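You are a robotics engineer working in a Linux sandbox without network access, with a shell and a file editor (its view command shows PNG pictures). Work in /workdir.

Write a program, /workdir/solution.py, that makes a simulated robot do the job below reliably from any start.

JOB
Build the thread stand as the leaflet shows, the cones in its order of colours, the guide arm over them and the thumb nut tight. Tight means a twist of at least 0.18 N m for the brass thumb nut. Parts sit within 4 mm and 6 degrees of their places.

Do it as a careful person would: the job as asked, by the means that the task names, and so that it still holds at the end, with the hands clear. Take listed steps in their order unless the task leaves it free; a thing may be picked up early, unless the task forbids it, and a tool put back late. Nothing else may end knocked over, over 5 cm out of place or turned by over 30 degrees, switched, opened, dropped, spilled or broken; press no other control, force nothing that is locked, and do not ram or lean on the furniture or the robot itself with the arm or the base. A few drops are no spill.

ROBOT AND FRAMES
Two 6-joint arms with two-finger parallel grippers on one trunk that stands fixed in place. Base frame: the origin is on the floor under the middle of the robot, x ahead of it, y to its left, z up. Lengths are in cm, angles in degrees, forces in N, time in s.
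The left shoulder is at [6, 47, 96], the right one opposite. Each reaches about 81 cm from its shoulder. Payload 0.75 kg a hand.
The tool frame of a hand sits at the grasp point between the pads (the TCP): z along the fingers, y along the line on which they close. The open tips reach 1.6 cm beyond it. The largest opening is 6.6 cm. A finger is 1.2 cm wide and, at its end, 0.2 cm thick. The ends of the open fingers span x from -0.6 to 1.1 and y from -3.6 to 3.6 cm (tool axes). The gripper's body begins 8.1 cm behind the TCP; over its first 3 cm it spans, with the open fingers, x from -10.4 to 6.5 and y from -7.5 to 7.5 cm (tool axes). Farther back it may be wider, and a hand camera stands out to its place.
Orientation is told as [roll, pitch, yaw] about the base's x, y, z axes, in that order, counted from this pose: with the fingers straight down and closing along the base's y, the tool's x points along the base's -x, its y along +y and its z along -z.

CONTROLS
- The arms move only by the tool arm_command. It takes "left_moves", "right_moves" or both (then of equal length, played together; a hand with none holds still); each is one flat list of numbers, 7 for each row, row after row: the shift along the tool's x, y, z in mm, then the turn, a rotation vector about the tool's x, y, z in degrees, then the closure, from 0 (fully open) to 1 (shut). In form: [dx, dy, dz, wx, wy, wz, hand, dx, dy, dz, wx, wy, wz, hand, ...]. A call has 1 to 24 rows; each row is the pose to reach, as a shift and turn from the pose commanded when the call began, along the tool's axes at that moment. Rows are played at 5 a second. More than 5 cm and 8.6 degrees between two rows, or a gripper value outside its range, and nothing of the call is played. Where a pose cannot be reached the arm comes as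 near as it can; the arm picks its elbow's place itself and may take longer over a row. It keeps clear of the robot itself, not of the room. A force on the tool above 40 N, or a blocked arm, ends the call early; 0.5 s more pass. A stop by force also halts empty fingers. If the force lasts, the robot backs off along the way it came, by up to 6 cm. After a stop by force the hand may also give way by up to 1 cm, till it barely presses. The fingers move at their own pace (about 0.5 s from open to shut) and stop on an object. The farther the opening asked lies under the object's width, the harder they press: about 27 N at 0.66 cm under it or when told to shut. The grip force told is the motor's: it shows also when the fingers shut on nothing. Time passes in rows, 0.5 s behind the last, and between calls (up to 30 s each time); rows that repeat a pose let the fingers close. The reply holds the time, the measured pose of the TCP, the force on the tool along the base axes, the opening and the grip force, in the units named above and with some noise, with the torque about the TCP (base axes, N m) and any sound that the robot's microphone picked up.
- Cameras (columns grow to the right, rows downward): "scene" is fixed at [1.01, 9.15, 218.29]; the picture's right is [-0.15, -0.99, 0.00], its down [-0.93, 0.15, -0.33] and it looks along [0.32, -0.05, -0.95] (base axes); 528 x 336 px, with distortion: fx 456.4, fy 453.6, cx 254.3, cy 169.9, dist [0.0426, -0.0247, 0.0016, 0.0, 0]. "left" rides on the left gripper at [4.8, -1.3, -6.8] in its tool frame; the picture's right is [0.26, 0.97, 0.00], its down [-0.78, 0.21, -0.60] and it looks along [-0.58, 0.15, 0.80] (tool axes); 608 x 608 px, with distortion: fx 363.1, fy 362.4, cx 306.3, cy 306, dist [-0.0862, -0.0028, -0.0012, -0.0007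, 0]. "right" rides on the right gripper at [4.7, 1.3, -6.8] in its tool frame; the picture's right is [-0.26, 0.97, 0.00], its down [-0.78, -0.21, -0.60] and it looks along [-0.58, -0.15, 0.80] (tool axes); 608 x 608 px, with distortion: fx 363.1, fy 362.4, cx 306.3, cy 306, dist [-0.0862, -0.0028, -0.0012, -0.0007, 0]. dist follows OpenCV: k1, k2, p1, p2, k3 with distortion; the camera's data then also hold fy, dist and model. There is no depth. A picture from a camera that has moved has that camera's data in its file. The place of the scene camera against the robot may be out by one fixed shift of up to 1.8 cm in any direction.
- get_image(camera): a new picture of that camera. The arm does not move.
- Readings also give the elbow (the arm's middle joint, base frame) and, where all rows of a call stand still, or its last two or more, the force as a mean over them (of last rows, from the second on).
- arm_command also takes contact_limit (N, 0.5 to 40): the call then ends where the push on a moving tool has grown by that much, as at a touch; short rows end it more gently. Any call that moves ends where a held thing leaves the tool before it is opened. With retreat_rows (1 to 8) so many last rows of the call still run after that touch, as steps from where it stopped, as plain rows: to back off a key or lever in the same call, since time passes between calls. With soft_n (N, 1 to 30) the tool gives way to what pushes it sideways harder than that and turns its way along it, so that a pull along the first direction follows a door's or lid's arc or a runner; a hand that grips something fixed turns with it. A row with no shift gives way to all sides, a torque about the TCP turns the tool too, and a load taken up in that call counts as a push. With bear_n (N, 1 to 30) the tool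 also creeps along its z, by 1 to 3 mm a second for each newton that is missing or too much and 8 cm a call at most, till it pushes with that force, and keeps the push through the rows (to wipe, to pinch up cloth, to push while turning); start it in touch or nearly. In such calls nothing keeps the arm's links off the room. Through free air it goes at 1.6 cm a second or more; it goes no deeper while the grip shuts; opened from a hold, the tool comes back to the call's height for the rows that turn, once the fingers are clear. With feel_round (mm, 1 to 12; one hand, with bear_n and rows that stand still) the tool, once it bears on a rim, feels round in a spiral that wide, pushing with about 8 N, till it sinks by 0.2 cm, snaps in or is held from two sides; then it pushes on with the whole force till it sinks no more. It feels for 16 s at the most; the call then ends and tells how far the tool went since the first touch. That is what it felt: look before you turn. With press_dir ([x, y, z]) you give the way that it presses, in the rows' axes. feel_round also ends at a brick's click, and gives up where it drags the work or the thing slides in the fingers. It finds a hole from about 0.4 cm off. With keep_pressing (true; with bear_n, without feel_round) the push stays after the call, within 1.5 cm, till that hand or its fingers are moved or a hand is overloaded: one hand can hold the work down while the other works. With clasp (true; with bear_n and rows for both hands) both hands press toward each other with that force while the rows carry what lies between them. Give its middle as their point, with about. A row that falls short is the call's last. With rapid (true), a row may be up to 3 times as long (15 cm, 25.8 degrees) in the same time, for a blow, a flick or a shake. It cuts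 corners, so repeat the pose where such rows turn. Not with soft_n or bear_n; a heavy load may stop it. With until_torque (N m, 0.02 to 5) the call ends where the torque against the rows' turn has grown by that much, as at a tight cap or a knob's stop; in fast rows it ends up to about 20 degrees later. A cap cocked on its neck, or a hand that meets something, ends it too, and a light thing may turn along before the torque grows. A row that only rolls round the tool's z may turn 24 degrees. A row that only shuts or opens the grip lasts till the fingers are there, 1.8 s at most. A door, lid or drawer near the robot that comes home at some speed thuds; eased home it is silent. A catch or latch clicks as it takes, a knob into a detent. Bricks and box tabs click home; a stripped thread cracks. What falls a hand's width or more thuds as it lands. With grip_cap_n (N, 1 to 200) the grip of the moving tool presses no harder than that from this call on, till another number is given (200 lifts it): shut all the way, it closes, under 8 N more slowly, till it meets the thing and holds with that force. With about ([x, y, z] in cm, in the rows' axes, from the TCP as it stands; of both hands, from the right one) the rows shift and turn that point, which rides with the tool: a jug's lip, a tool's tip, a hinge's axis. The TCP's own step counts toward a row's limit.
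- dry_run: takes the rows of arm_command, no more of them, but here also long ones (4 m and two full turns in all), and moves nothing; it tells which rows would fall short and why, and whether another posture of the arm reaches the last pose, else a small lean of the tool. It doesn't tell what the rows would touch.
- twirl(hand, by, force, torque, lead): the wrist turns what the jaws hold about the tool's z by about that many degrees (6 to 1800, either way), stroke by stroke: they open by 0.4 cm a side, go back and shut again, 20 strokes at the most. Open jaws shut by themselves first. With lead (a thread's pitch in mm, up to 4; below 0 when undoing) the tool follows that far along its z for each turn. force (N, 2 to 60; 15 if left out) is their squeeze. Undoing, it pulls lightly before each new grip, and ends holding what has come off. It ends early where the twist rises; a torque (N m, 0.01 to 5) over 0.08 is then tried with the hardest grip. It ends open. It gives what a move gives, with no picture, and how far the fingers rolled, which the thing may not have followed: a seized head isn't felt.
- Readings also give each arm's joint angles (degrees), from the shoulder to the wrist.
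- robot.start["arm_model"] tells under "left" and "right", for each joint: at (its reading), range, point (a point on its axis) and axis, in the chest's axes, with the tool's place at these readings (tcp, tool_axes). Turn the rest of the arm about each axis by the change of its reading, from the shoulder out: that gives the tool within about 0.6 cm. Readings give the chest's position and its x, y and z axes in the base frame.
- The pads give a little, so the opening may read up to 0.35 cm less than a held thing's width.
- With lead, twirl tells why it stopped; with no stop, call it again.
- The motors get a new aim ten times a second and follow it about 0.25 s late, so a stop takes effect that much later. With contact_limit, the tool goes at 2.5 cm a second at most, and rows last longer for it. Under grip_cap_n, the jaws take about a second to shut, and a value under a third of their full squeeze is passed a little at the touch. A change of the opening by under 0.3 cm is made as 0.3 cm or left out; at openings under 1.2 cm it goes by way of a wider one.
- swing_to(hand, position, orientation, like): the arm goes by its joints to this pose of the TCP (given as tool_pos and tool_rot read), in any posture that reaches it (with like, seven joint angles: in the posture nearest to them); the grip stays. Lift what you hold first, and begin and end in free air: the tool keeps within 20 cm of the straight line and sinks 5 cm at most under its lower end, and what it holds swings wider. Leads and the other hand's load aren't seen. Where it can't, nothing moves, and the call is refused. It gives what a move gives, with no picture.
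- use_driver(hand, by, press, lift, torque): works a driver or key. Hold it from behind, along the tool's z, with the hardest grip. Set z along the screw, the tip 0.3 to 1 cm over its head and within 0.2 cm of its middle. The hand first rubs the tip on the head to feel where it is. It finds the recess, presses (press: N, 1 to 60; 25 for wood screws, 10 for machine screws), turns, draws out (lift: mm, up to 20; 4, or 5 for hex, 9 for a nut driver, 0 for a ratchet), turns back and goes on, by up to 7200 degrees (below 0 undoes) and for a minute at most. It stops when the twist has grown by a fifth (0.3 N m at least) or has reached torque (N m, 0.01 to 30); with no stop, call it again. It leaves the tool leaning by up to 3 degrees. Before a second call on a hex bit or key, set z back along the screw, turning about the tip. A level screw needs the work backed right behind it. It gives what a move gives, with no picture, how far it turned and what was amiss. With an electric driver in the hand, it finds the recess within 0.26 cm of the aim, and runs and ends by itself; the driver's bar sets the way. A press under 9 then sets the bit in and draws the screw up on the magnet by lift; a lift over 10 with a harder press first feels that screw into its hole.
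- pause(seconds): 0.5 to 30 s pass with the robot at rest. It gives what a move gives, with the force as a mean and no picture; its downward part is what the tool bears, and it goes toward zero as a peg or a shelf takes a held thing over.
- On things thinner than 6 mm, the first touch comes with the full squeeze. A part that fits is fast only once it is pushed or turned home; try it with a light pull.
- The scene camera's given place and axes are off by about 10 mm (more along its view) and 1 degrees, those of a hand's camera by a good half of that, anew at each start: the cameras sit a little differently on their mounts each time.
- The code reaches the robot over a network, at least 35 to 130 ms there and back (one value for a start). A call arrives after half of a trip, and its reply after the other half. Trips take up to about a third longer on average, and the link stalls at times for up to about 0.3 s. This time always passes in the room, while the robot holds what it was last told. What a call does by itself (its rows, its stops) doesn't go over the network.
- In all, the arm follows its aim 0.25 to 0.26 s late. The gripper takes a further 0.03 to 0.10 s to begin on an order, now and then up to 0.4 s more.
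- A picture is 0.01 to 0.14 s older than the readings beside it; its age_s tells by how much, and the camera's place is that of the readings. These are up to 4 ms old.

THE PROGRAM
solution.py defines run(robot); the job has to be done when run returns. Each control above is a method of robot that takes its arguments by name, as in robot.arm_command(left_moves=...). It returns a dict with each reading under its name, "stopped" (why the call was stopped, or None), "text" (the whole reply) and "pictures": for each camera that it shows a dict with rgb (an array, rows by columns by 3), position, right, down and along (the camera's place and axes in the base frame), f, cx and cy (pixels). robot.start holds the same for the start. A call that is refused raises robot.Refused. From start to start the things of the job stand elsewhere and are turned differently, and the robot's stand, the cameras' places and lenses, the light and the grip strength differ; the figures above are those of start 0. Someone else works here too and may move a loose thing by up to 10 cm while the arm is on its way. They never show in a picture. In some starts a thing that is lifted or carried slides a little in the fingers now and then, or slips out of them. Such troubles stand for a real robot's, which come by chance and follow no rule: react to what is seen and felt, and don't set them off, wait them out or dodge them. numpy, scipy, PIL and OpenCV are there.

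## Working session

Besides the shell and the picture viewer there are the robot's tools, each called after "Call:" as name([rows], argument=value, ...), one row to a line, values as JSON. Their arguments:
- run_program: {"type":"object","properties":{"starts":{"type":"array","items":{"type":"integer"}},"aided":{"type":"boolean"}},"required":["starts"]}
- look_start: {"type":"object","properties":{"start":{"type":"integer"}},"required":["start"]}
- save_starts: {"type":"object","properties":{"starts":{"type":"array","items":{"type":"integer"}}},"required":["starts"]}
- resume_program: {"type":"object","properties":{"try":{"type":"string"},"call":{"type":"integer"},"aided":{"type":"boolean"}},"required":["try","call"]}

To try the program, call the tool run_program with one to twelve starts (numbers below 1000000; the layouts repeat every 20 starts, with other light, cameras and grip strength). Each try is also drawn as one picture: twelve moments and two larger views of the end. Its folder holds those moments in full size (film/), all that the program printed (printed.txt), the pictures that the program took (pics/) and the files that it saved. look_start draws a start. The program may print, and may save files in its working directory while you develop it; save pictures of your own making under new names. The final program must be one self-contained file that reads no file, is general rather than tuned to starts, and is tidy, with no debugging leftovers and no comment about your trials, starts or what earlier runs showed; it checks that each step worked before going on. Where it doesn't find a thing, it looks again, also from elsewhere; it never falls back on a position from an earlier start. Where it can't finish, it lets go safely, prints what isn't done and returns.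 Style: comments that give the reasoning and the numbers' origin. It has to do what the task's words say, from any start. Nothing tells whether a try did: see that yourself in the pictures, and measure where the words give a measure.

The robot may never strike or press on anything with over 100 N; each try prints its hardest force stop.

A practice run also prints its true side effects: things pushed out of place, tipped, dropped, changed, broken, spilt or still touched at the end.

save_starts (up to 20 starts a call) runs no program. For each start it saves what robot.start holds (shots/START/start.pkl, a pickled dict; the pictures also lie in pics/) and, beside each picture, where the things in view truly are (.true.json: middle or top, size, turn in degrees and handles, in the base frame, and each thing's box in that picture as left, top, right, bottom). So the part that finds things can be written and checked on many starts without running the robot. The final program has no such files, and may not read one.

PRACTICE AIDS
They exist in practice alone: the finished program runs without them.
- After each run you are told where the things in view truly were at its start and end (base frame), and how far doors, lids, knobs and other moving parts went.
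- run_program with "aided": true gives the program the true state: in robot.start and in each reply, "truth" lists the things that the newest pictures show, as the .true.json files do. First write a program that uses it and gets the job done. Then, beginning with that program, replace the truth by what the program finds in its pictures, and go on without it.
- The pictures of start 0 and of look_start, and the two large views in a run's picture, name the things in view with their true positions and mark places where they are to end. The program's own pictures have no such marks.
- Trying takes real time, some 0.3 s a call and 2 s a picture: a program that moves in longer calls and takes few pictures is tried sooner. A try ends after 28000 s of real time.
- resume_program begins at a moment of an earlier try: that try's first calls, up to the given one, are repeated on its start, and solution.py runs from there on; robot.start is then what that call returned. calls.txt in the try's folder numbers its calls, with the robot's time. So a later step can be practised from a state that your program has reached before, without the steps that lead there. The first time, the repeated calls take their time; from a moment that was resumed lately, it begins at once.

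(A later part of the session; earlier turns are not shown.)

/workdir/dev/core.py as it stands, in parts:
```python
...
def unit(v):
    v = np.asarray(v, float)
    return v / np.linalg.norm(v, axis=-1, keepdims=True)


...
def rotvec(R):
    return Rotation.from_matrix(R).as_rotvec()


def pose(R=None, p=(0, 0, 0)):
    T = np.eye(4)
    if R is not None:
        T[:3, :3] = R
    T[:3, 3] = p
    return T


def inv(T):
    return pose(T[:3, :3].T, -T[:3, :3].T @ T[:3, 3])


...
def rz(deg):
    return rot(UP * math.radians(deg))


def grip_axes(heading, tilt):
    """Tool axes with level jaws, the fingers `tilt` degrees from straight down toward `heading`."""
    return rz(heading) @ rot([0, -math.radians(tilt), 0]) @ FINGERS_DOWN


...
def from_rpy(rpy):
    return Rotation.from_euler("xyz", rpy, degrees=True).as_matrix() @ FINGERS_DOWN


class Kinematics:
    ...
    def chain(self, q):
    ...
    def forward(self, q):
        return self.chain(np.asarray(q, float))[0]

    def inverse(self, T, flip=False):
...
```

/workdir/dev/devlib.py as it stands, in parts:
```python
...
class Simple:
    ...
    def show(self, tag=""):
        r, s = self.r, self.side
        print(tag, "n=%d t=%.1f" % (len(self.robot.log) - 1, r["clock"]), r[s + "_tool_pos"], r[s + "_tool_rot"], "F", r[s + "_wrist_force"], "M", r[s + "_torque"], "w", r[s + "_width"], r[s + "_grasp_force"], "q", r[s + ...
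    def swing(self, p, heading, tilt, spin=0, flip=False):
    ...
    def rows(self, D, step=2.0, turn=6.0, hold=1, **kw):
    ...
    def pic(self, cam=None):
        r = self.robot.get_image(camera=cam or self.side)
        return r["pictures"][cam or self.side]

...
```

View /workdir/v/b.png

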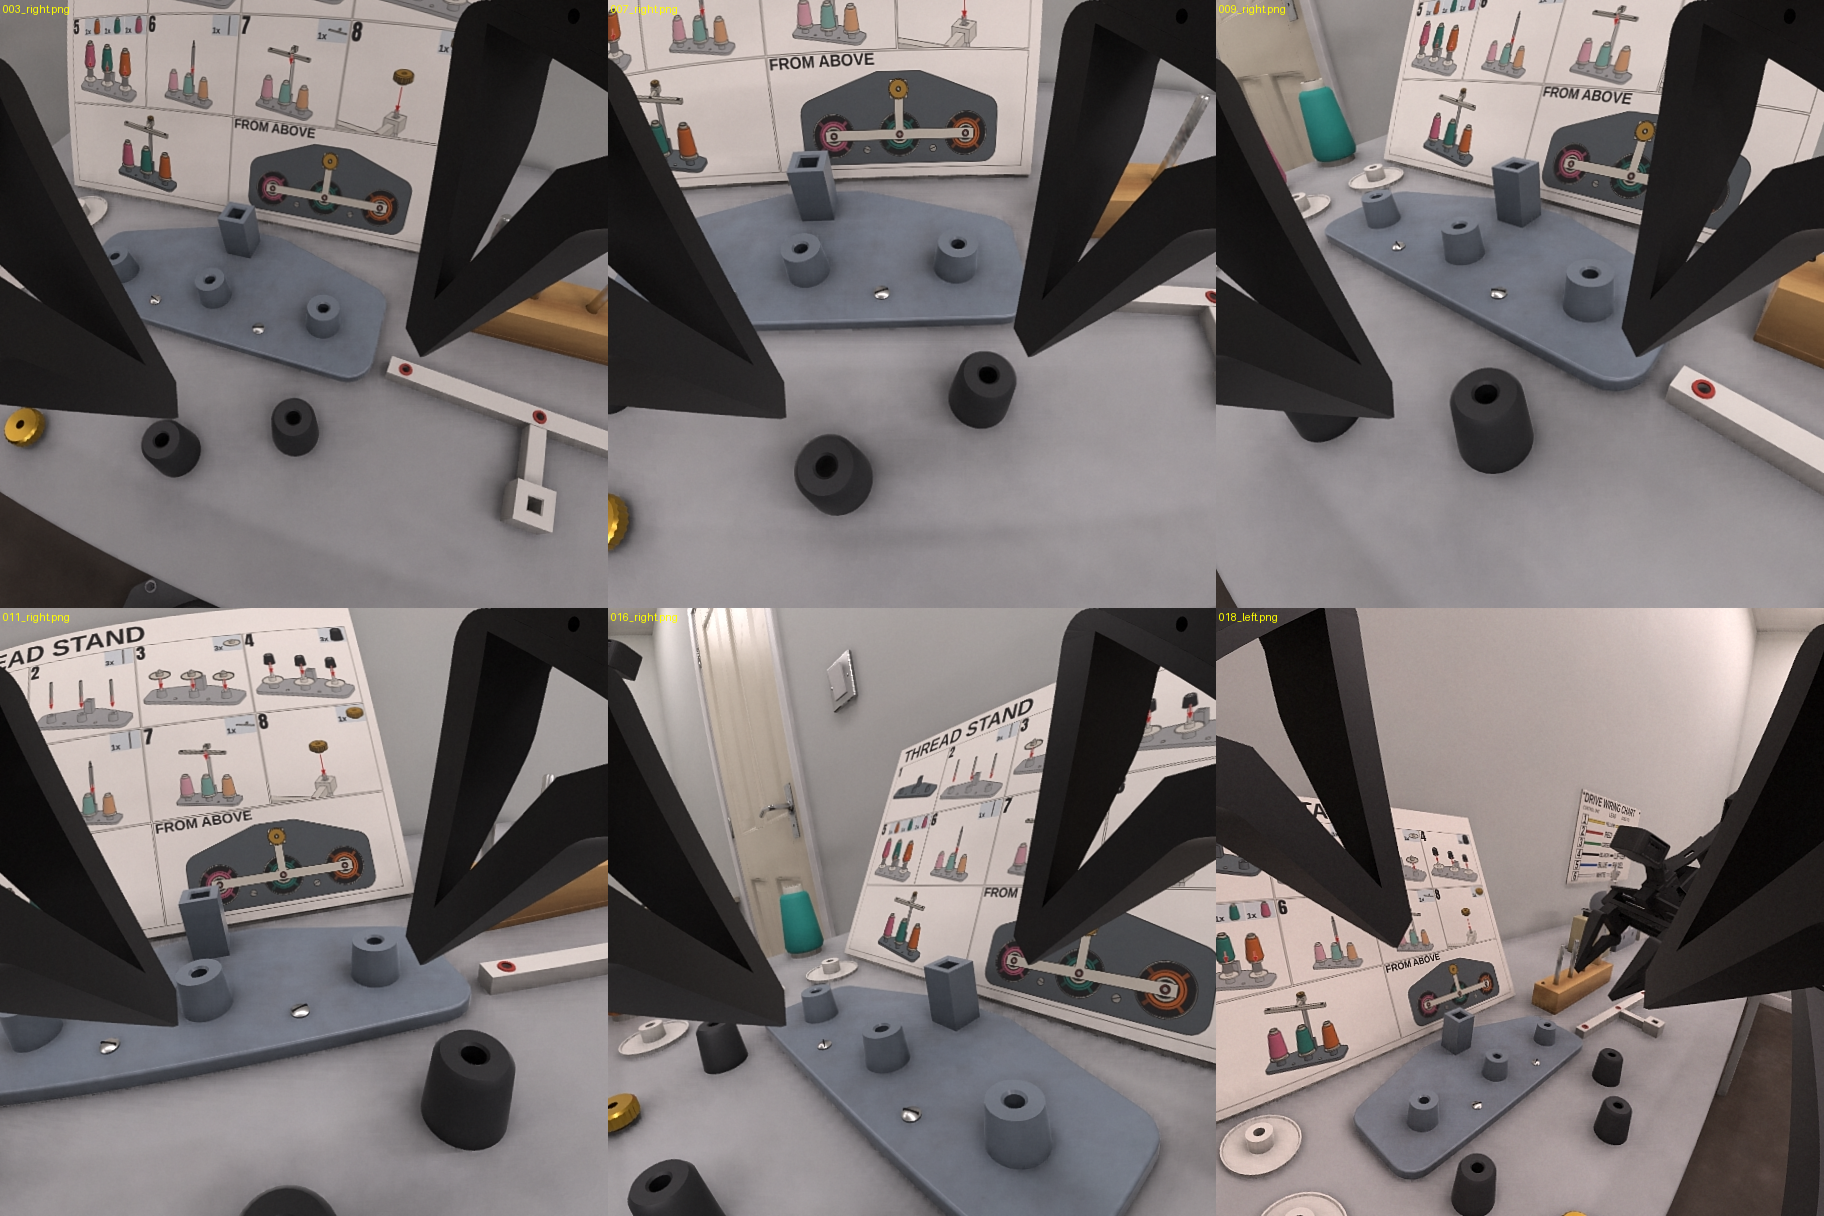

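View /workdir/v/a.png

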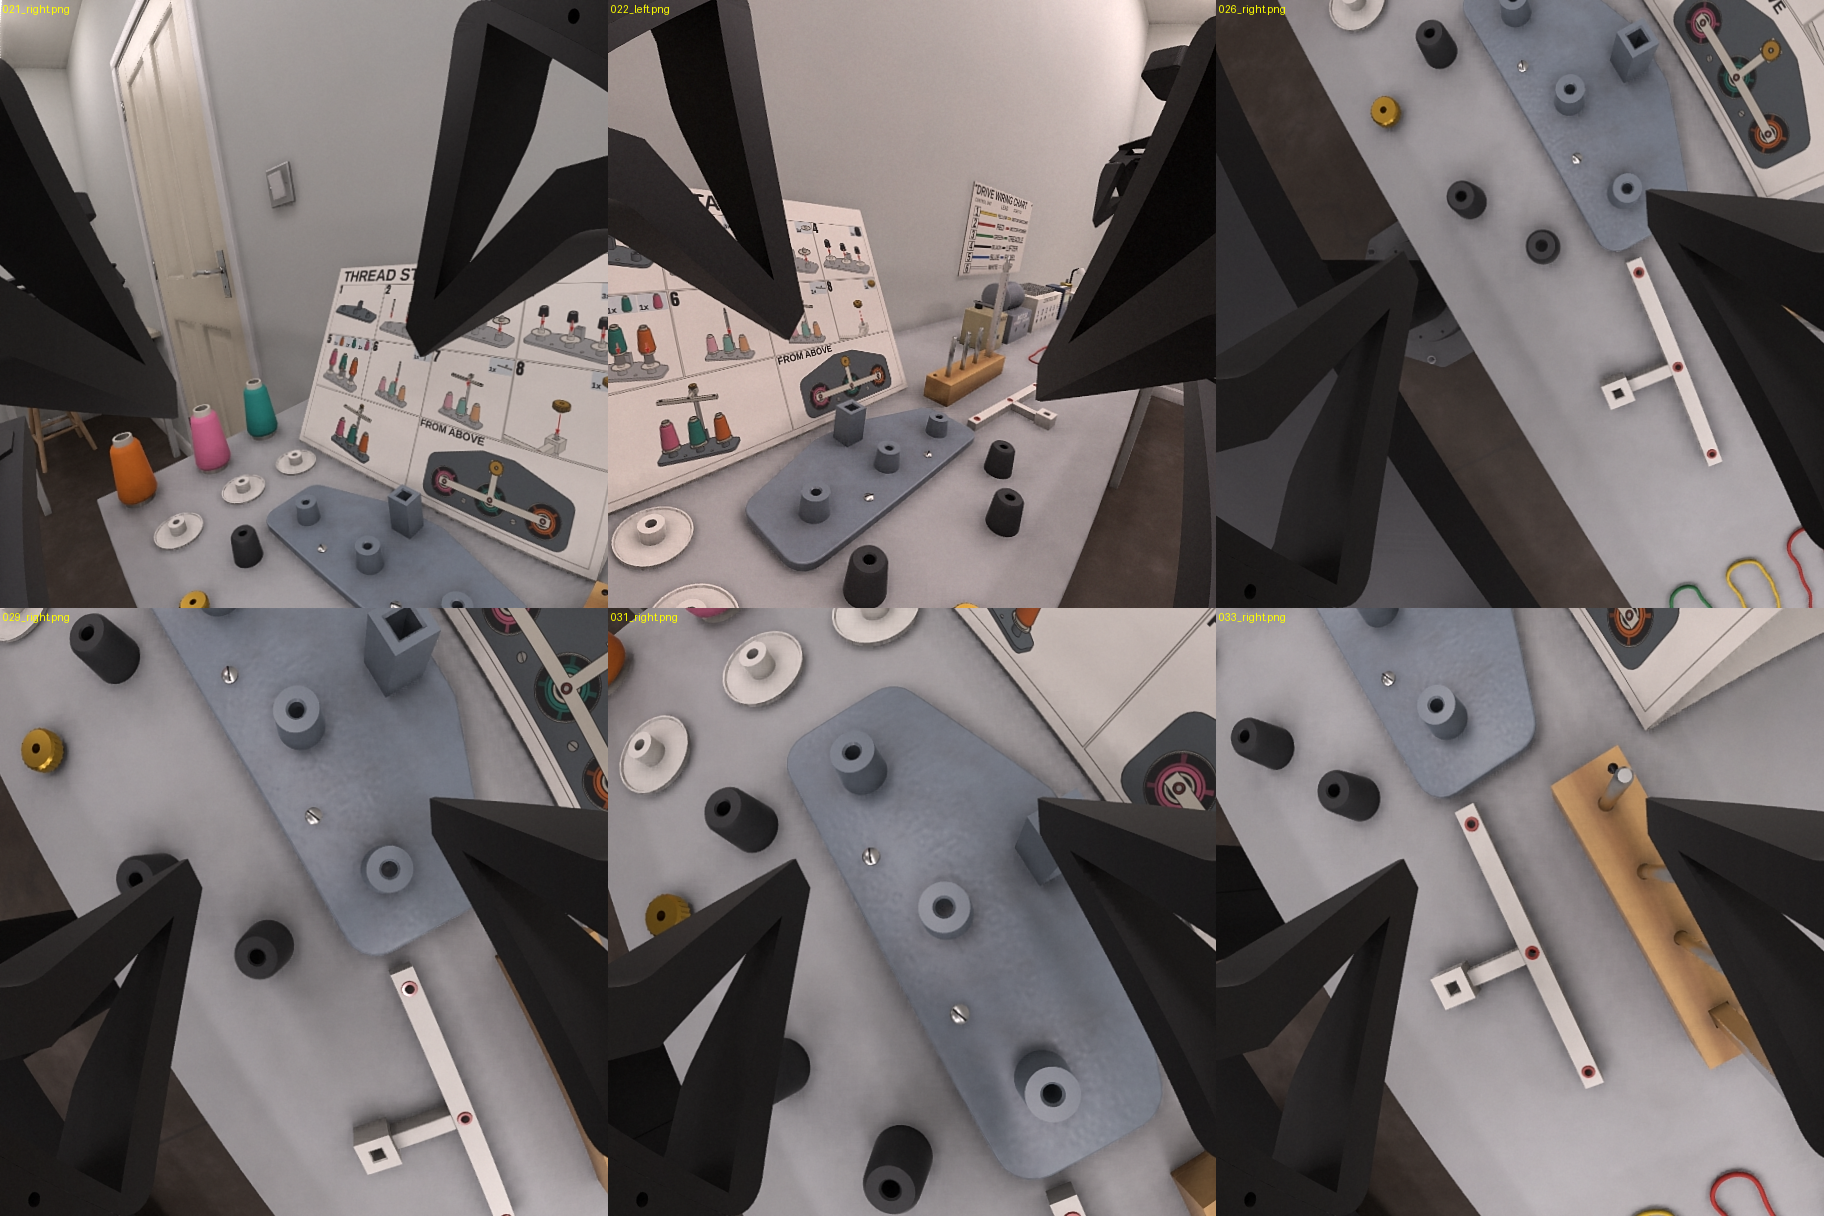

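```bash
cd /workdir/dev && cat > e2.py <<'E'
def main(robot):
    rng = np.random.default_rng(int(abs(robot.start["left_tool_pos"][0]) * 100))
    mast = [t for t in robot.start["truth"] if t["name"] == "square mast"][0]["centre"]
    x0, y0 = mast[0], mast[1] + 34.5
    arms = {s: Simple(robot, s) for s in ("left", "right")}
    data = []
    arms["left"].swing([22, 36, 104], -30, 10); arms["right"].swing([22, -36, 106], 30, 10)
    for side, sg in (("left", 1), ("right", -1)):
        A = arms[side]; k = A.kin
        def note(kind):
            data.append(dict(side=side, kind=kind, cmd=A.goal.copy(), n=len(robot.log) - 1))
        def line(T, hold=1):
            D = inv(A.goal) @ T
            A.rows(D, hold=hold); A.goal = T; note("rows")
        for spin, count in ((0, 9), (180, 4)):
            done = 0
            A.swing([28, sg * 22, 106], -sg * 65, 25, spin); note("swing")
            while done < count:
                tilt = rng.uniform(0, 55) if spin == 0 else rng.uniform(25, 55)
                heading = -sg * (rng.uniform(10, 85) if spin == 0 else rng.uniform(62, 90))
                R = grip_axes(heading, tilt) @ rz(spin)
                look = R @ np.array([-0.58, sg * 0.15, 0.8])
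                aim = np.array([x0 - 4, y0 + rng.uniform(-5, 5), 75])
                dist = rng.uniform(14, 30)
                look = unit(look + rng.normal(0, .12, 3) + (R @ np.array([0.35, 0, 0.3])))
                p = aim - look * dist - R @ np.array([4.8, -sg * 1.3, -6.8])
                q = k.inverse(pose(R, p))
                if q is None or q[2] < 35 or q[4] < 15 or abs(q[5]) > 168 or abs(q[3]) > 100: continue
                if p[2] < 89 or p[2] > 104 or p[0] > x0 - 4 or abs(p[1] - y0) > 19: continue
                if spin and q[5] * A.r[side + "_joint angles"][6] < 0: continue
                if not A.swing([round(v, 2) for v in p], round(heading), round(tilt), spin): continue
                note("swing"); done += 1
                A.pic()
                for j in range(5):
                    q = k.inverse(A.goal)
                    dq = rng.choice([-1, 1], 6) * rng.uniform(0, 2.5, 6)
                    T = k.forward(q + dq)
                    if j == 4: T = A.goal
                    if T[2, 3] < 88: continue
                    line(T, hold=2)
                if done % 3 == 0: A.pic()
        A.swing([28, sg * 22, 108], -sg * 65, 25, 0)
        A.swing([25, sg * 33, 108], -sg * 20, 0, 0)
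        for g in (0.0, 0.3, 0.6, 1.0, 0.0):
            A.grip = g; A.rows(np.eye(4), hold=4); A.pic()
        A.swing([22, sg * 36, 106], -sg * 30, 10)
    pickle.dump(data, open("data.pkl", "wb"))
    print(" " * 2500)
E
cat core.py devlib.py e2.py > ../solution.py
```

```text
(no output)
```

Call:
run_program(starts=[9,0,7], aided=true)

```text
start 9: the program ran to its end; ended at 239 s after 218 calls; force stops 0; side effects: none; picture: runs/004_start9/film.png
truly, at the start (base frame, cm): spindle middle [50.0, -20.0, 79.3], turned -90.0 degrees; cone dish middle [32.4, 20.4, 74.8], turned -57.0 degrees; tapered sleeve middle [36.9, 10.9, 75.6], turned 67.0 degrees; overlock cone middle [42.1, 30.5, 79.0], turned -79.0 degrees; spindle middle [50.0, -24.5, 79.3], turned -90.0 degrees; cone dish middle [42.2, 21.3, 74.8], turned -19.0 degrees; tapered sleeve middle [32.1, -2.9, 75.6], turned -77.0 degrees; overlock cone middle [52.7, 32.5, 79.0], turned 60.0 degrees; spindle middle [50.0, -29.0, 79.3], turned -90.0 degrees; cone dish middle [50.9, 20.5, 74.8], turned -90.0 degrees; tapered sleeve middle [36.0, -10.1, 75.6], turned 17.0 degrees; overlock cone middle [30.5, 31.8, 79.0], turned -91.0 degrees; square mast middle [50.0, -34.5, 85.6], turned -90.0 degrees; thread guide arm middle [38.2, -25.5, 74.9], turned 84.0 degrees; brass thumb nut middle [29.6, 8.5, 74.7], turned -142.0 degrees; thread stand leaflet middle [64.7, 4.0, 87.3], turned -90.0 degrees
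truly, at the end (base frame, cm): spindle middle [50.0, -20.0, 79.3], turned -90.0 degrees; cone dish middle [32.4, 20.4, 74.8], turned -57.0 degrees; tapered sleeve middle [36.9, 10.9, 75.6], turned 67.0 degrees; overlock cone middle [42.1, 30.5, 79.0], turned -79.0 degrees; spindle middle [50.0, -24.5, 79.3], turned -90.0 degrees; cone dish middle [42.2, 21.3, 74.8], turned -19.0 degrees; tapered sleeve middle [32.1, -2.9, 75.6], turned -77.0 degrees; overlock cone middle [52.7, 32.5, 79.0], turned 60.0 degrees; spindle middle [50.0, -29.0, 79.3], turned -90.0 degrees; cone dish middle [50.9, 20.5, 74.8], turned -90.0 degrees; tapered sleeve middle [36.0, -10.1, 75.6], turned 17.0 degrees; overlock cone middle [30.5, 31.8, 79.0], turned -91.0 degrees; square mast middle [50.0, -34.5, 85.6], turned -90.0 degrees; thread guide arm middle [38.2, -25.5, 74.9], turned 84.0 degrees; brass thumb nut middle [29.6, 8.5, 74.7], turned -142.0 degrees

start 0: the program ran to its end; ended at 232 s after 209 calls; force stops 0; side effects: none; picture: runs/004_start0/film.png
truly, at the start (base frame, cm): spindle middle [60.0, -20.0, 79.3], turned -90.0 degrees; cone dish middle [42.0, 20.7, 74.8], turned -111.0 degrees; tapered sleeve middle [40.0, 11.0, 75.6], turned 34.0 degrees; overlock cone middle [53.8, 30.5, 79.0], turned 179.0 degrees; spindle middle [60.0, -24.5, 79.3], turned -90.0 degrees; cone dish middle [52.2, 22.1, 74.8], turned 146.0 degrees; tapered sleeve middle [39.1, -9.7, 75.6], turned 115.0 degrees; overlock cone middle [69.3, 30.7, 79.0], turned 25.0 degrees; spindle middle [60.0, -29.0, 79.3], turned -90.0 degrees; cone dish middle [60.9, 20.5, 74.8], turned -90.0 degrees; tapered sleeve middle [45.4, 0.5, 75.6], turned 5.0 degrees; overlock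 cone middle [46.1, 32.0, 79.0], turned -91.0 degrees; square mast middle [60.0, -34.5, 85.6], turned -90.0 degrees; thread guide arm middle [45.7, -25.4, 74.9], turned -53.0 degrees; brass thumb nut middle [46.0, -9.4, 74.7], turned 38.0 degrees; thread stand leaflet middle [74.7, 4.0, 87.3], turned -90.0 degrees
truly, at the end (base frame, cm): spindle middle [60.0, -20.0, 79.3], turned -90.0 degrees; cone dish middle [42.0, 20.7, 74.8], turned -111.0 degrees; tapered sleeve middle [40.0, 11.0, 75.6], turned 34.0 degrees; overlock cone middle [53.8, 30.5, 79.0], turned 179.0 degrees; spindle middle [60.0, -24.5, 79.3], turned -90.0 degrees; cone dish middle [52.2, 22.1, 74.8], turned 146.0 degrees; tapered sleeve middle [39.1, -9.7, 75.6], turned 115.0 degrees; overlock cone middle [69.3, 30.7, 79.0], turned 25.0 degrees; spindle middle [60.0, -29.0, 79.3], turned -90.0 degrees; cone dish middle [60.9, 20.5, 74.8], turned -90.0 degrees; tapered sleeve middle [45.4, 0.5, 75.6], turned 5.0 degrees; overlock cone middle [46.1, 32.0, 79.0], turned -91.0 degrees; square mast middle [60.0, -34.5, 85.6], turned -90.0 degrees; thread guide arm middle [45.7, -25.4, 74.9], turned -53.0 degrees; brass thumb nut middle [46.0, -9.4, 74.7], turned 38.0 degrees

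start 7: the program ran to its end; ended at 237 s after 212 calls; force stops 0; side effects: none; picture: runs/004_start7/film.png
truly, at the start (base frame, cm): spindle middle [50.0, -25.0, 79.3], turned -90.0 degrees; cone dish middle [40.7, 25.6, 74.8], turned 0.0 degrees; tapered sleeve middle [33.4, 9.5, 75.6], turned -97.0 degrees; overlock cone middle [65.4, 26.2, 79.0], turned -110.0 degrees; spindle middle [50.0, -29.5, 79.3], turned -90.0 degrees; cone dish middle [42.3, 15.4, 74.8], turned -21.0 degrees; tapered sleeve middle [32.6, -14.4, 75.6], turned 167.0 degrees; overlock cone middle [51.6, 26.8, 79.0], turned -92.0 degrees; spindle middle [50.0, -34.0, 79.3], turned -90.0 degrees; cone dish middle [50.9, 15.5, 74.8], turned -90.0 degrees; tapered sleeve middle [32.5, -5.3, 75.6], turned -111.0 degrees; overlock cone middle [32.1, 20.8, 79.0], turned -104.0 degrees; square mast middle [50.0, -39.5, 85.6], turned -90.0 degrees; thread guide arm middle [39.7, -29.8, 74.9], turned -80.0 degrees; brass thumb nut middle [29.6, -31.4, 74.7], turned -159.0 degrees; thread stand leaflet middle [64.7, -1.0, 87.3], turned -90.0 degrees
truly, at the end (base frame, cm): spindle middle [50.0, -25.0, 79.3], turned -90.0 degrees; cone dish middle [40.7, 25.6, 74.8], turned 0.0 degrees; tapered sleeve middle [33.4, 9.5, 75.6], turned -97.0 degrees; overlock cone middle [65.4, 26.2, 79.0], turned -110.0 degrees; spindle middle [50.0, -29.5, 79.3], turned -90.0 degrees; cone dish middle [42.3, 15.4, 74.8], turned -21.0 degrees; tapered sleeve middle [32.6, -14.4, 75.6], turned 167.0 degrees; overlock cone middle [51.6, 26.8, 79.0], turned -92.0 degrees; spindle middle [50.0, -34.0, 79.3], turned -90.0 degrees; cone dish middle [50.9, 15.5, 74.8], turned -90.0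 degrees; tapered sleeve middle [32.5, -5.3, 75.6], turned -111.0 degrees; overlock cone middle [32.1, 20.8, 79.0], turned -104.0 degrees; square mast middle [50.0, -39.5, 85.6], turned -90.0 degrees; thread guide arm middle [39.7, -29.8, 74.9], turned -80.0 degrees; brass thumb nut middle [29.6, -31.4, 74.7], turned -159.0 degrees
```

```bash
cd /workdir/dev; cat > load.py <<'E'
from core import *
import pickle, glob, json, os
from PIL import Image
np.set_printoptions(precision=2,suppress=True,linewidth=170)
def rundir(tag):
    return sorted(glob.glob(f'/workdir/runs/{tag}*'))[0]
def load(tag):
    d=rundir(tag); log=pickle.load(open(d+'/log.pkl','rb'))
    files=sorted(glob.glob(d+'/pics/*.png'),key=lambda f:int(os.path.basename(f).split('_')[0]))
    files=[f for f in files if not os.path.basename(f).startswith('000')]
    k=0
    for c in log[0][2].get('pictures',{}): log[0][2]['pictures'][c]['file']=f'{d}/pics/000_{c}.png'
    for name,kw,r in log[1:]:
        for c,p in (r.get('pictures') or {}).items():
            if k<len(files): p['file']=files[k]
            k+=1
    return log
def withrgb(p):
    p=dict(p); p['rgb']=np.array(Image.open(p['file']).convert('RGB')); return p
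def readT(r,s): return pose(from_rpy(r[s+'_tool_rot']),r[s+'_tool_pos'])
def jac(k,q):
    T,P,A=k.chain(q)
    return np.vstack([np.cross(A,T[:3,3]-P).T/100,A.T])
def readq(k,r,s):
    q=np.array(r[s+'_joint angles'])[k.JOINTS]; T=readT(r,s); F=k.forward(q); J=jac(k,q)
    e=np.r_[(T[:3,3]-F[:3,3])/100/0.0001,rotvec(T[:3,:3]@F[:3,:3].T)/np.radians(.03)]
    A=np.vstack([J[:3]/0.0001,J[3:]/np.radians(.03),np.eye(6)/np.radians(.03)])
    return q+np.degrees(np.linalg.lstsq(A,np.r_[e,np.zeros(6)],rcond=None)[0])
E
cat > t1.py <<'E'
from load import *
import matplotlib; matplotlib.use('Agg'); import matplotlib.pyplot as plt
fig,ax=plt.subplots(4,6,figsize=(18,11))
for tag,col in (('004_start9','r'),('004_start0','g'),('004_start7','b')):
  log=load(tag); data=pickle.load(open(rundir(tag)+'/data.pkl','rb'))
  for si,side in enumerate(('left','right')):
    k=Kinematics(log[0][2],side); E=[];TA=[];DQ=[];G=[];K=[];Q=[]
    for d in data:
        if d['side']!=side: continue
        r=log[d['n']][2]; q=readq(k,r,side); qc=k.inverse(d['cmd']); q0=readq(k,log[d['n']-1][2],side)
        tau=jac(k,q).T@np.r_[r[side+'_wrist_force'],r[side+'_torque']]
        if abs(qc-q).max()>10: continue
        E.append(qc-q);TA.append(tau);DQ.append(q-q0);K.append(d['kind']=='swing');Q.append(q)
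    E,TA,DQ,K,Q=map(np.array,(E,TA,DQ,K,Q))
    for j in range(6):
        ax[si*2,j].plot(TA[~K,j],E[~K,j],col+'.');ax[si*2,j].plot(TA[K,j],E[K,j],col+'x')
        ax[si*2+1,j].plot(DQ[~K,j],E[~K,j],col+'.'); ax[si*2+1,j].grid(True)
plt.tight_layout();plt.savefig('../v/a.png',dpi=90)
E
python t1.py
```

```text
Traceback (most recent call last):
  File "/workdir/dev/t1.py", line 2, in <module>
    import matplotlib; matplotlib.use('Agg'); import matplotlib.pyplot as plt
    ^^^^^^^^^^^^^^^^^
ModuleNotFoundError: No module named 'matplotlib'
```

```bash
cd /workdir/dev; cat > plot.py <<'E'
import numpy as np, cv2
COL=dict(r=(0,0,220),g=(0,150,0),b=(220,0,0),k=(0,0,0),m=(200,0,200),c=(180,180,0))
class Fig:
    def __init__(s,rows,cols,w=260,h=220): s.r,s.c,s.w,s.h=rows,cols,w,h; s.d={}; s.t={}
    def add(s,i,j,x,y,col='k',title=None):
        s.d.setdefault((i,j),[]).append((np.asarray(x,float),np.asarray(y,float),col))
        if title: s.t[(i,j)]=title
    def save(s,f='/workdir/v/a.png'):
        im=np.full((s.r*s.h,s.c*s.w,3),255,np.uint8)
        for (i,j),L in s.d.items():
            X=np.concatenate([l[0] for l in L]);Y=np.concatenate([l[1] for l in L])
            x0,x1,y0,y1=X.min(),X.max()+1e-9,Y.min(),Y.max()+1e-9
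            P=lambda x,y:(int(j*s.w+8+(x-x0)/(x1-x0)*(s.w-16)),int((i+1)*s.h-18-(y-y0)/(y1-y0)*(s.h-36)))
            cv2.rectangle(im,P(x0,y0),P(x1,y1),(180,180,180))
            if y0<0<y1: cv2.line(im,P(x0,0),P(x1,0),(200,200,200))
            if x0<0<x1: cv2.line(im,P(0,y0),P(0,y1),(200,200,200))
            for x,y,c in L:
                for a,b in zip(x,y): cv2.circle(im,P(a,b),2,COL[c],-1)
            cv2.putText(im,'%s y %.2f..%.2f'%(s.t.get((i,j),''),y0,y1),(j*s.w+8,i*s.h+13),0,.42,(0,0,0),1,cv2.LINE_AA)
            cv2.putText(im,'x %.2f..%.2f'%(x0,x1),(j*s.w+8,(i+1)*s.h-5),0,.42,(0,0,0),1,cv2.LINE_AA)
        cv2.imwrite(f,im)
E
python - <<'E'
s=open('t1.py').read()
s=s.replace("import matplotlib; matplotlib.use('Agg'); import matplotlib.pyplot as plt","from plot import Fig").replace("fig,ax=plt.subplots(4,6,figsize=(18,11))","F=Fig(4,6)")
s=s[:s.index("        ax[si*2,j]")]+"""        F.add(si*2,j,TA[:,j],E[:,j],col,'e~tau');F.add(si*2+1,j,np.clip(DQ[~K,j],-4,4),E[~K,j],col,'e~dq')
F.save()
"""
open('t1.py','w').write(s)
E
python t1.py
```

```text
Traceback (most recent call last):
  File "/workdir/dev/t1.py", line 10, in <module>
    r=log[d['n']][2]; q=readq(k,r,side); qc=k.inverse(d['cmd']); q0=readq(k,log[d['n']-1][2],side)
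                                                                    ~~~~~^^^^^^^^^^^^^^^^^^^^^^^^^
  File "/workdir/dev/load.py", line 25, in readq
    q=np.array(r[s+'_joint angles'])[k.JOINTS]; T=readT(r,s); F=k.forward(q); J=jac(k,q)
               ~^^^^^^^^^^^^^^^^^^^
KeyError: 'left_joint angles'
```

View /workdir/v/a.png

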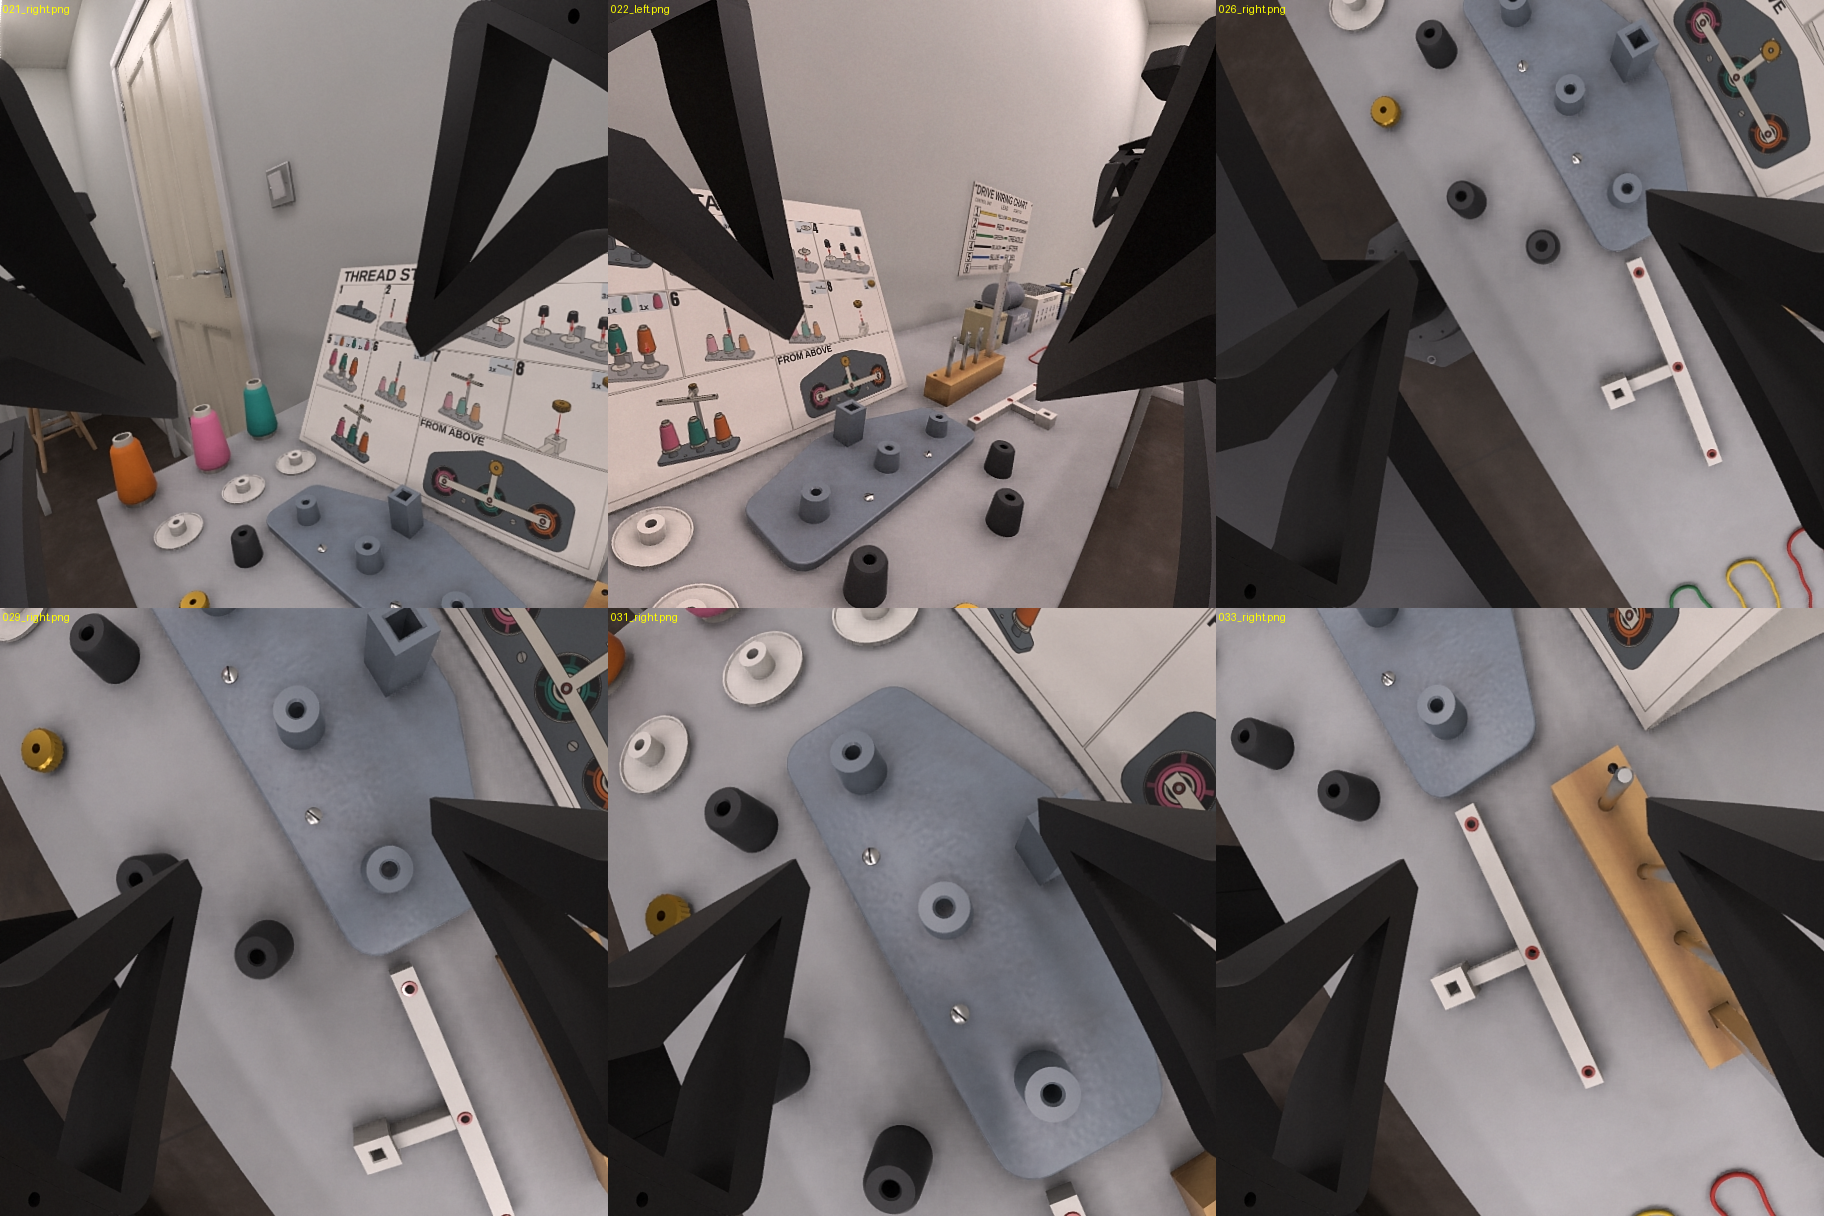

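```bash
cd /workdir/dev; cat >> load.py <<'E'
def before(log,n,side='left'):
    while side+'_joint angles' not in log[n][2]: n-=1
    return log[n][2]
E
sed -i "s/readq(k,log\[d\['n'\]-1\]\[2\],side)/readq(k,before(log,d['n']-1),side)/" t1.py; rm ../v/a.png; python t1.py; python -c "
from load import *
log=load('004_start9')
r=[l for l in log if l[0]=='get_image'][0][2]; print(r.keys(), r['text'])"
```

```text
dict_keys(['stopped', 'text', 'taken', 'truth', 'pictures']) taken
```

View /workdir/v/a.png

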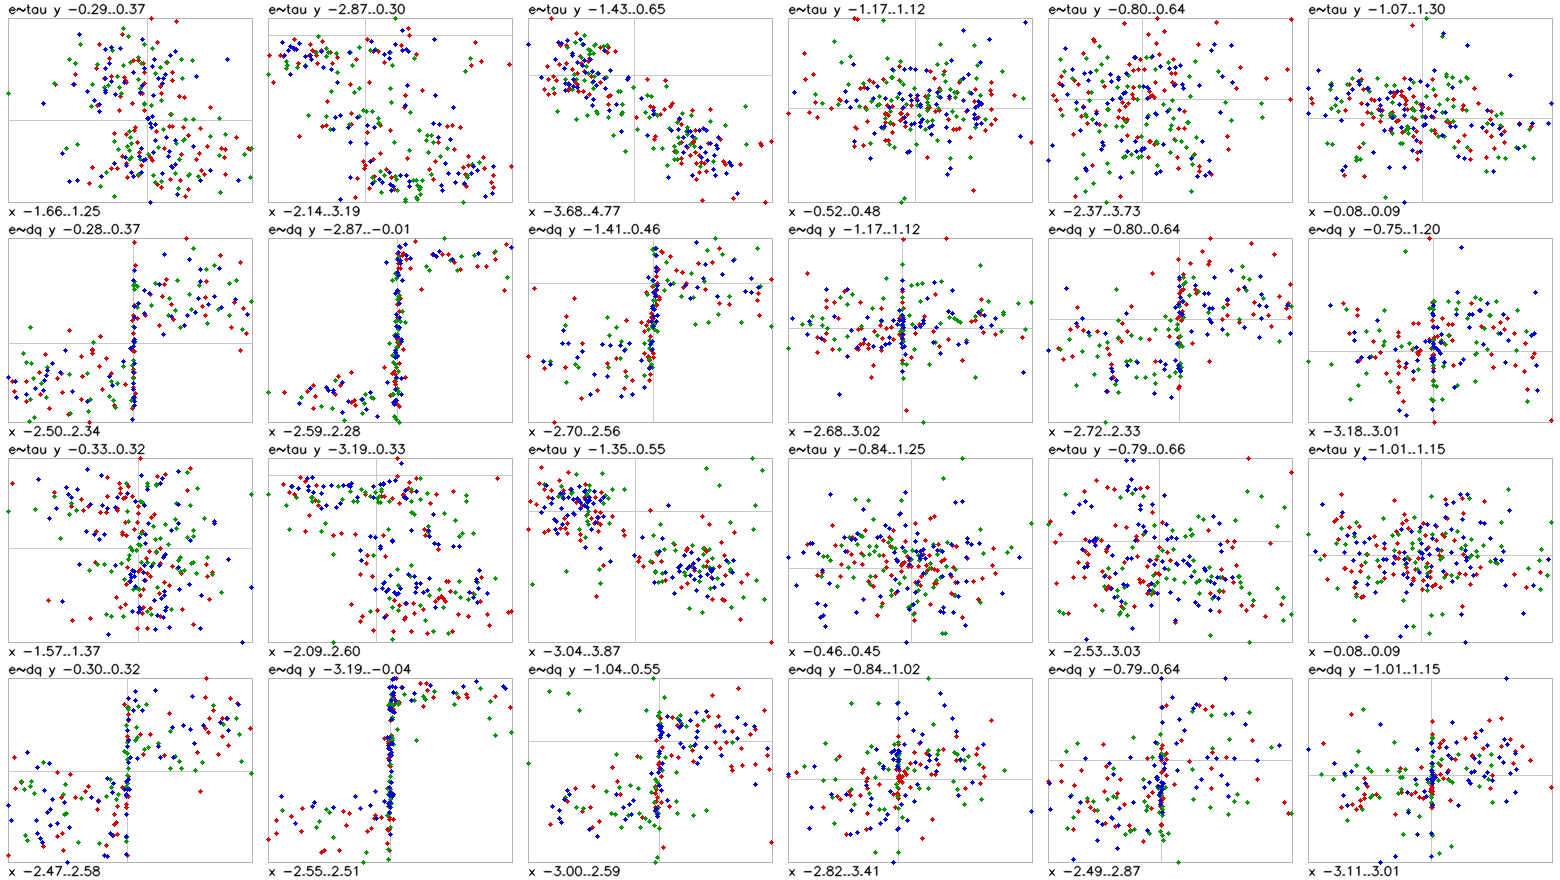

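```bash
cd /workdir/dev; cat > t2.py <<'E'
from load import *
tag='004_start9'
log=load(tag); data=pickle.load(open(rundir(tag)+'/data.pkl','rb'))
side='left';k=Kinematics(log[0][2],side)
for d in data[1:26]:
    r=log[d['n']][2]; q=readq(k,r,side); qc=k.inverse(d['cmd']); q0=readq(k,before(log,d['n']-1),side)
    print(d['kind'][0],'e',qc-q,'dq',np.clip(q-q0,-9,9),'q',np.round(q))
E
python t2.py
```

```text
s e [ 0.13 -0.18 -1.   -0.43 -0.39  0.39] dq [ 9.   9.  -9.  -9.  -8.2  9. ] q [ 69.  27.  86. -35.  55.  75.]
r e [-0.08 -0.27 -0.86 -0.37 -0.22  0.34] dq [-0.68  0.89 -1.88  0.19 -1.49  1.88] q [ 69.  28.  84. -35.  54.  77.]
r e [-0.17 -0.46 -0.72  0.17 -0.29 -0.43] dq [-2.37  1.76  0.01  1.82 -2.21 -0.89] q [ 66.  29.  84. -33.  52.  76.]
r e [-0.23 -0.24 -0.99 -0.15  0.43 -0.38] dq [-1.68  1.94 -0.44 -0.22  0.59 -0.89] q [ 65.  31.  83. -33.  52.  75.]
r e [-0.1  -1.57  0.13 -0.26 -0.19 -0.03] dq [ 0.01  0.01  0.5  -1.09  0.27 -0.39] q [ 65.  31.  84. -34.  52.  75.]
r e [-0.09 -1.56  0.07 -0.24 -0.2  -0.05] dq [-0.01 -0.01  0.06 -0.02  0.01  0.01] q [ 65.  31.  84. -34.  52.  75.]
s e [-0.15 -0.52 -0.77  0.34  0.16 -0.5 ] dq [-9.  9. -9.  9.  9. -9.] q [ 50.  45.  51.   3.  72. -15.]
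r e [-0.02 -1.74 -0.04 -0.26 -0.08  0.16] dq [-0.83  0.11  0.66 -1.65 -2.25 -0.88] q [ 49.  45.  51.   2.  70. -16.]
r e [ 0.09 -0.82 -0.16 -0.05 -0.1  -0.17] dq [ 0.07  0.48 -1.69 -0.67 -1.09 -0.71] q [ 49.  46.  49.   1.  68. -16.]
r e [ 0.03 -1.67 -0.33 -0.13  0.1  -0.1 ] dq [ 2.23  0.04  2.29 -0.47 -1.   -1.88] q [ 51.  46.  52.   1.  67. -18.]
r e [-0.02 -0.39 -0.35  0.12  0.12 -0.03] dq [ 2.11  1.13 -0.04 -0.07  0.99  1.48] q [ 53.  47.  52.   0.  68. -17.]
r e [-0.03 -0.41 -0.36  0.12  0.13 -0.04] dq [ 0.01  0.02  0.01  0.   -0.01  0.  ] q [ 53.  47.  52.   0.  68. -17.]
s e [-0.05 -2.79  0.65  0.22 -0.76 -0.18] dq [-9. -9.  9.  9. -9. -9.] q [ 37.  27.  89.  24.  51. -60.]
r e [ 0.21 -2.03 -0.18 -0.11  0.36  0.17] dq [ 1.44 -0.26  2.24 -2.   -0.56  0.41] q [ 39.  27.  91.  22.  51. -59.]
r e [-0.17 -2.46  0.11 -0.01 -0.28  0.16] dq [ 0.02 -0.14  0.63 -1.03 -1.45  0.1 ] q [ 39.  26.  92.  21.  49. -59.]
r e [-0.05 -2.48 -0.47 -0.31 -0.17  0.51] dq [-1.04 -1.64  0.03 -1.99 -1.19  0.98] q [ 38.  25.  92.  19.  48. -58.]
r e [ 0.1  -2.62 -0.61  0.26  0.01 -0.17] dq [ 1.43 -0.84 -1.53 -1.79  2.28  1.52] q [ 39.  24.  91.  17.  50. -57.]
r e [ 0.1  -2.6  -0.55  0.25  0.02 -0.18] dq [-0.   -0.01 -0.07  0.01 -0.01  0.01] q [ 39.  24.  90.  17.  50. -57.]
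s e [ 0.15 -0.13 -1.43 -0.17  0.63  0.12] dq [ 9.  9. -9. -9.  9.  9.] q [48. 47. 40.  2. 84. -9.]
r e [-0.11 -0.51 -0.74  0.05 -0.    0.29] dq [-0.45  1.25 -2.7   0.4   0.88  0.37] q [48. 48. 38.  2. 85. -8.]
r e [-0.04 -0.96 -0.39 -0.09  0.09  0.25] dq [-1.75  0.05 -0.1   2.16  2.21  1.52] q [46. 48. 37.  4. 87. -7.]
r e [-0.28 -0.45 -0.79  0.24  0.24 -0.15] dq [-0.87  1.59 -0.09 -0.51  1.22  2.1 ] q [45. 50. 37.  4. 88. -5.]
r e [ 0.2  -0.82 -0.06 -0.07 -0.57 -0.01] dq [ 0.61  2.12 -2.57  0.3  -1.49 -0.39] q [46. 52. 35.  4. 87. -5.]
r e [ 0.19 -0.84 -0.04 -0.07 -0.54  0.04] dq [ 0.02  0.02 -0.02 -0.   -0.02 -0.04] q [46. 52. 35.  4. 87. -5.]
s e [ 0.14 -2.45  0.35 -0.48 -0.52  0.25] dq [ 9. -9.  9. -9. -9.  9.] q [ 67.  21. 102. -37.  35.  62.]
```

```bash
cd /workdir/dev; cat > t3.py <<'E'
from load import *
np.set_printoptions(precision=3)
def grav(k,q):
    T,P,A=k.chain(q)
    # levers of elbow, wrist, hand centre about each axis
    pts=[P[2],P[4],P[4]+T[:3,2]*10]
    return np.array([[ (np.cross(A[j],p-P[j])[2]/-100 if j<lim else 0) for p,lim in zip(pts,(2,3,6))] for j in range(6)])
for side in ('left','right'):
  rows=[]
  for tag in ('004_start9','004_start0','004_start7'):
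    log=load(tag); data=pickle.load(open(rundir(tag)+'/data.pkl','rb'))
    k=Kinematics(log[0][2],side)
    for d in data:
        if d['side']!=side: continue
        r=log[d['n']][2]; q=readq(k,r,side); qc=k.inverse(d['cmd']); q0=readq(k,before(log,d['n']-1),side)
        if abs(qc-q).max()>10 or d['kind']=='swing': continue
        rows.append((qc-q,q-q0,grav(k,q),jac(k,q),q,np.r_[r[side+'_wrist_force'],r[side+'_torque']]))
  E,DQ,G,J,Q,W=[np.array(x) for x in zip(*rows)]
  res=np.full(E.shape,np.nan)
  for j in range(6):
    m=abs(DQ[:,j])>0.35
    g=G[:,j]@np.array([1.0,1.0,1.0])
    A=np.c_[np.sign(DQ[:,j]),g,g*np.sign(DQ[:,j])*(j in(1,2)),DQ[:,j]]
    c=np.linalg.lstsq(A[m],E[m,j],rcond=None)[0]; res[m,j]=(E[:,j]-A@c)[m]
    print(side,j,c,np.nanstd(res[:,j]),m.sum(),g.mean())
  m=~np.isnan(res).any(1); X=np.einsum('nij,nj->ni',J[m],np.radians(res[m]))
  print(m.sum(),X[:,:3].std(0)*1000,'mm',np.degrees(X[:,3:].std(0)))
  import numpy.ma as ma
  print(ma.corrcoef(ma.masked_invalid(res.T)).filled())
  # cross dependence on the other joints' moves
  for j in range(6):
    m=~np.isnan(res[:,j]); c=np.linalg.lstsq(DQ[m],res[m,j],rcond=None)[0]; print(j,c,(res[m,j]-DQ[m]@c).std())
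E
python t3.py
```

```text
left 0 [ 0.151  0.     0.    -0.006] 0.08024511808737789 119 0.0
left 1 [ 0.882 -1.221  0.168  0.019] 0.13692081807864073 66 1.1638998870225776
left 2 [ 1.124 -0.652 -1.15  -0.06 ] 0.24307489541513297 92 0.5803446934258211
left 3 [ 0.051 -4.273  0.    -0.022] 0.2888564053472974 124 -0.012188292498146144
left 4 [ 0.255 -2.543  0.    -0.052] 0.19879390078989803 119 0.025427571107396383
left 5 [    0.234 -2429.774     0.       -0.111] 0.30760865039209506 121 -1.0044056836593255e-05
13 [0.744 0.528 0.755] mm [0.114 0.19  0.137]
[[ 1.    -0.112  0.082 -0.374 -0.167  0.425]
 [-0.112  1.    -0.954 -0.141  0.642  0.139]
 [ 0.082 -0.954  1.     0.145 -0.667 -0.162]
 [-0.374 -0.141  0.145  1.    -0.128 -0.834]
 [-0.167  0.642 -0.667 -0.128  1.     0.066]
 [ 0.425  0.139 -0.162 -0.834  0.066  1.   ]]
0 [-0.    -0.013  0.005  0.01  -0.006 -0.   ] 0.07778951063436672
1 [ 0.017 -0.001  0.007  0.017 -0.008  0.013] 0.1322356502051108
2 [ 0.001  0.041  0.001 -0.017  0.012 -0.006] 0.23890884700747744
3 [-0.011  0.042 -0.004  0.007  0.003  0.061] 0.2711305028224948
4 [-0.009  0.025  0.025  0.     0.002 -0.003] 0.194920441202452
5 [-0.006 -0.063  0.002  0.028 -0.046  0.012] 0.29758760668802847
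right 0 [ 0.13   0.     0.    -0.002] 0.09020257406396254 108 0.0
right 1 [ 0.691 -1.266  0.444 -0.06 ] 0.1667366627216447 60 1.1499719807987159
right 2 [ 0.892 -0.444 -1.052 -0.054] 0.26088313926210205 108 0.5761730642807417
right 3 [ 0.148 -4.914  0.    -0.009] 0.26655013510483516 113 -0.007241692164006581
right 4 [ 0.247 -6.33   0.    -0.078] 0.22678092127141478 106 0.019707047809098564
right 5 [    0.188 -2907.406     0.       -0.039] 0.3156317372242511 118 -2.5045286424997565e-06
21 [0.613 0.782 1.047] mm [0.212 0.144 0.216]
[[ 1.    -0.297  0.111 -0.392 -0.178  0.461]
 [-0.297  1.    -0.926  0.127  0.638 -0.192]
 [ 0.111 -0.926  1.     0.116 -0.641 -0.065]
 [-0.392  0.127  0.116  1.    -0.09  -0.751]
 [-0.178  0.638 -0.641 -0.09   1.    -0.038]
 [ 0.461 -0.192 -0.065 -0.751 -0.038  1.   ]]
0 [-0.     0.    -0.005 -0.018  0.017  0.002] 0.0831430356960492
1 [ 0.007  0.016  0.044  0.006 -0.034  0.004] 0.15103334003453345
2 [ 0.029 -0.002 -0.005  0.023 -0.004  0.012] 0.2556749711726786
3 [ 0.004  0.006  0.006  0.    -0.015  0.016] 0.2644806854559092
4 [-0.001 -0.035  0.045 -0.019  0.    -0.004] 0.21200705339011558
5 [-0.026  0.014  0.009 -0.038  0.03  -0.002] 0.3074237521632177
```

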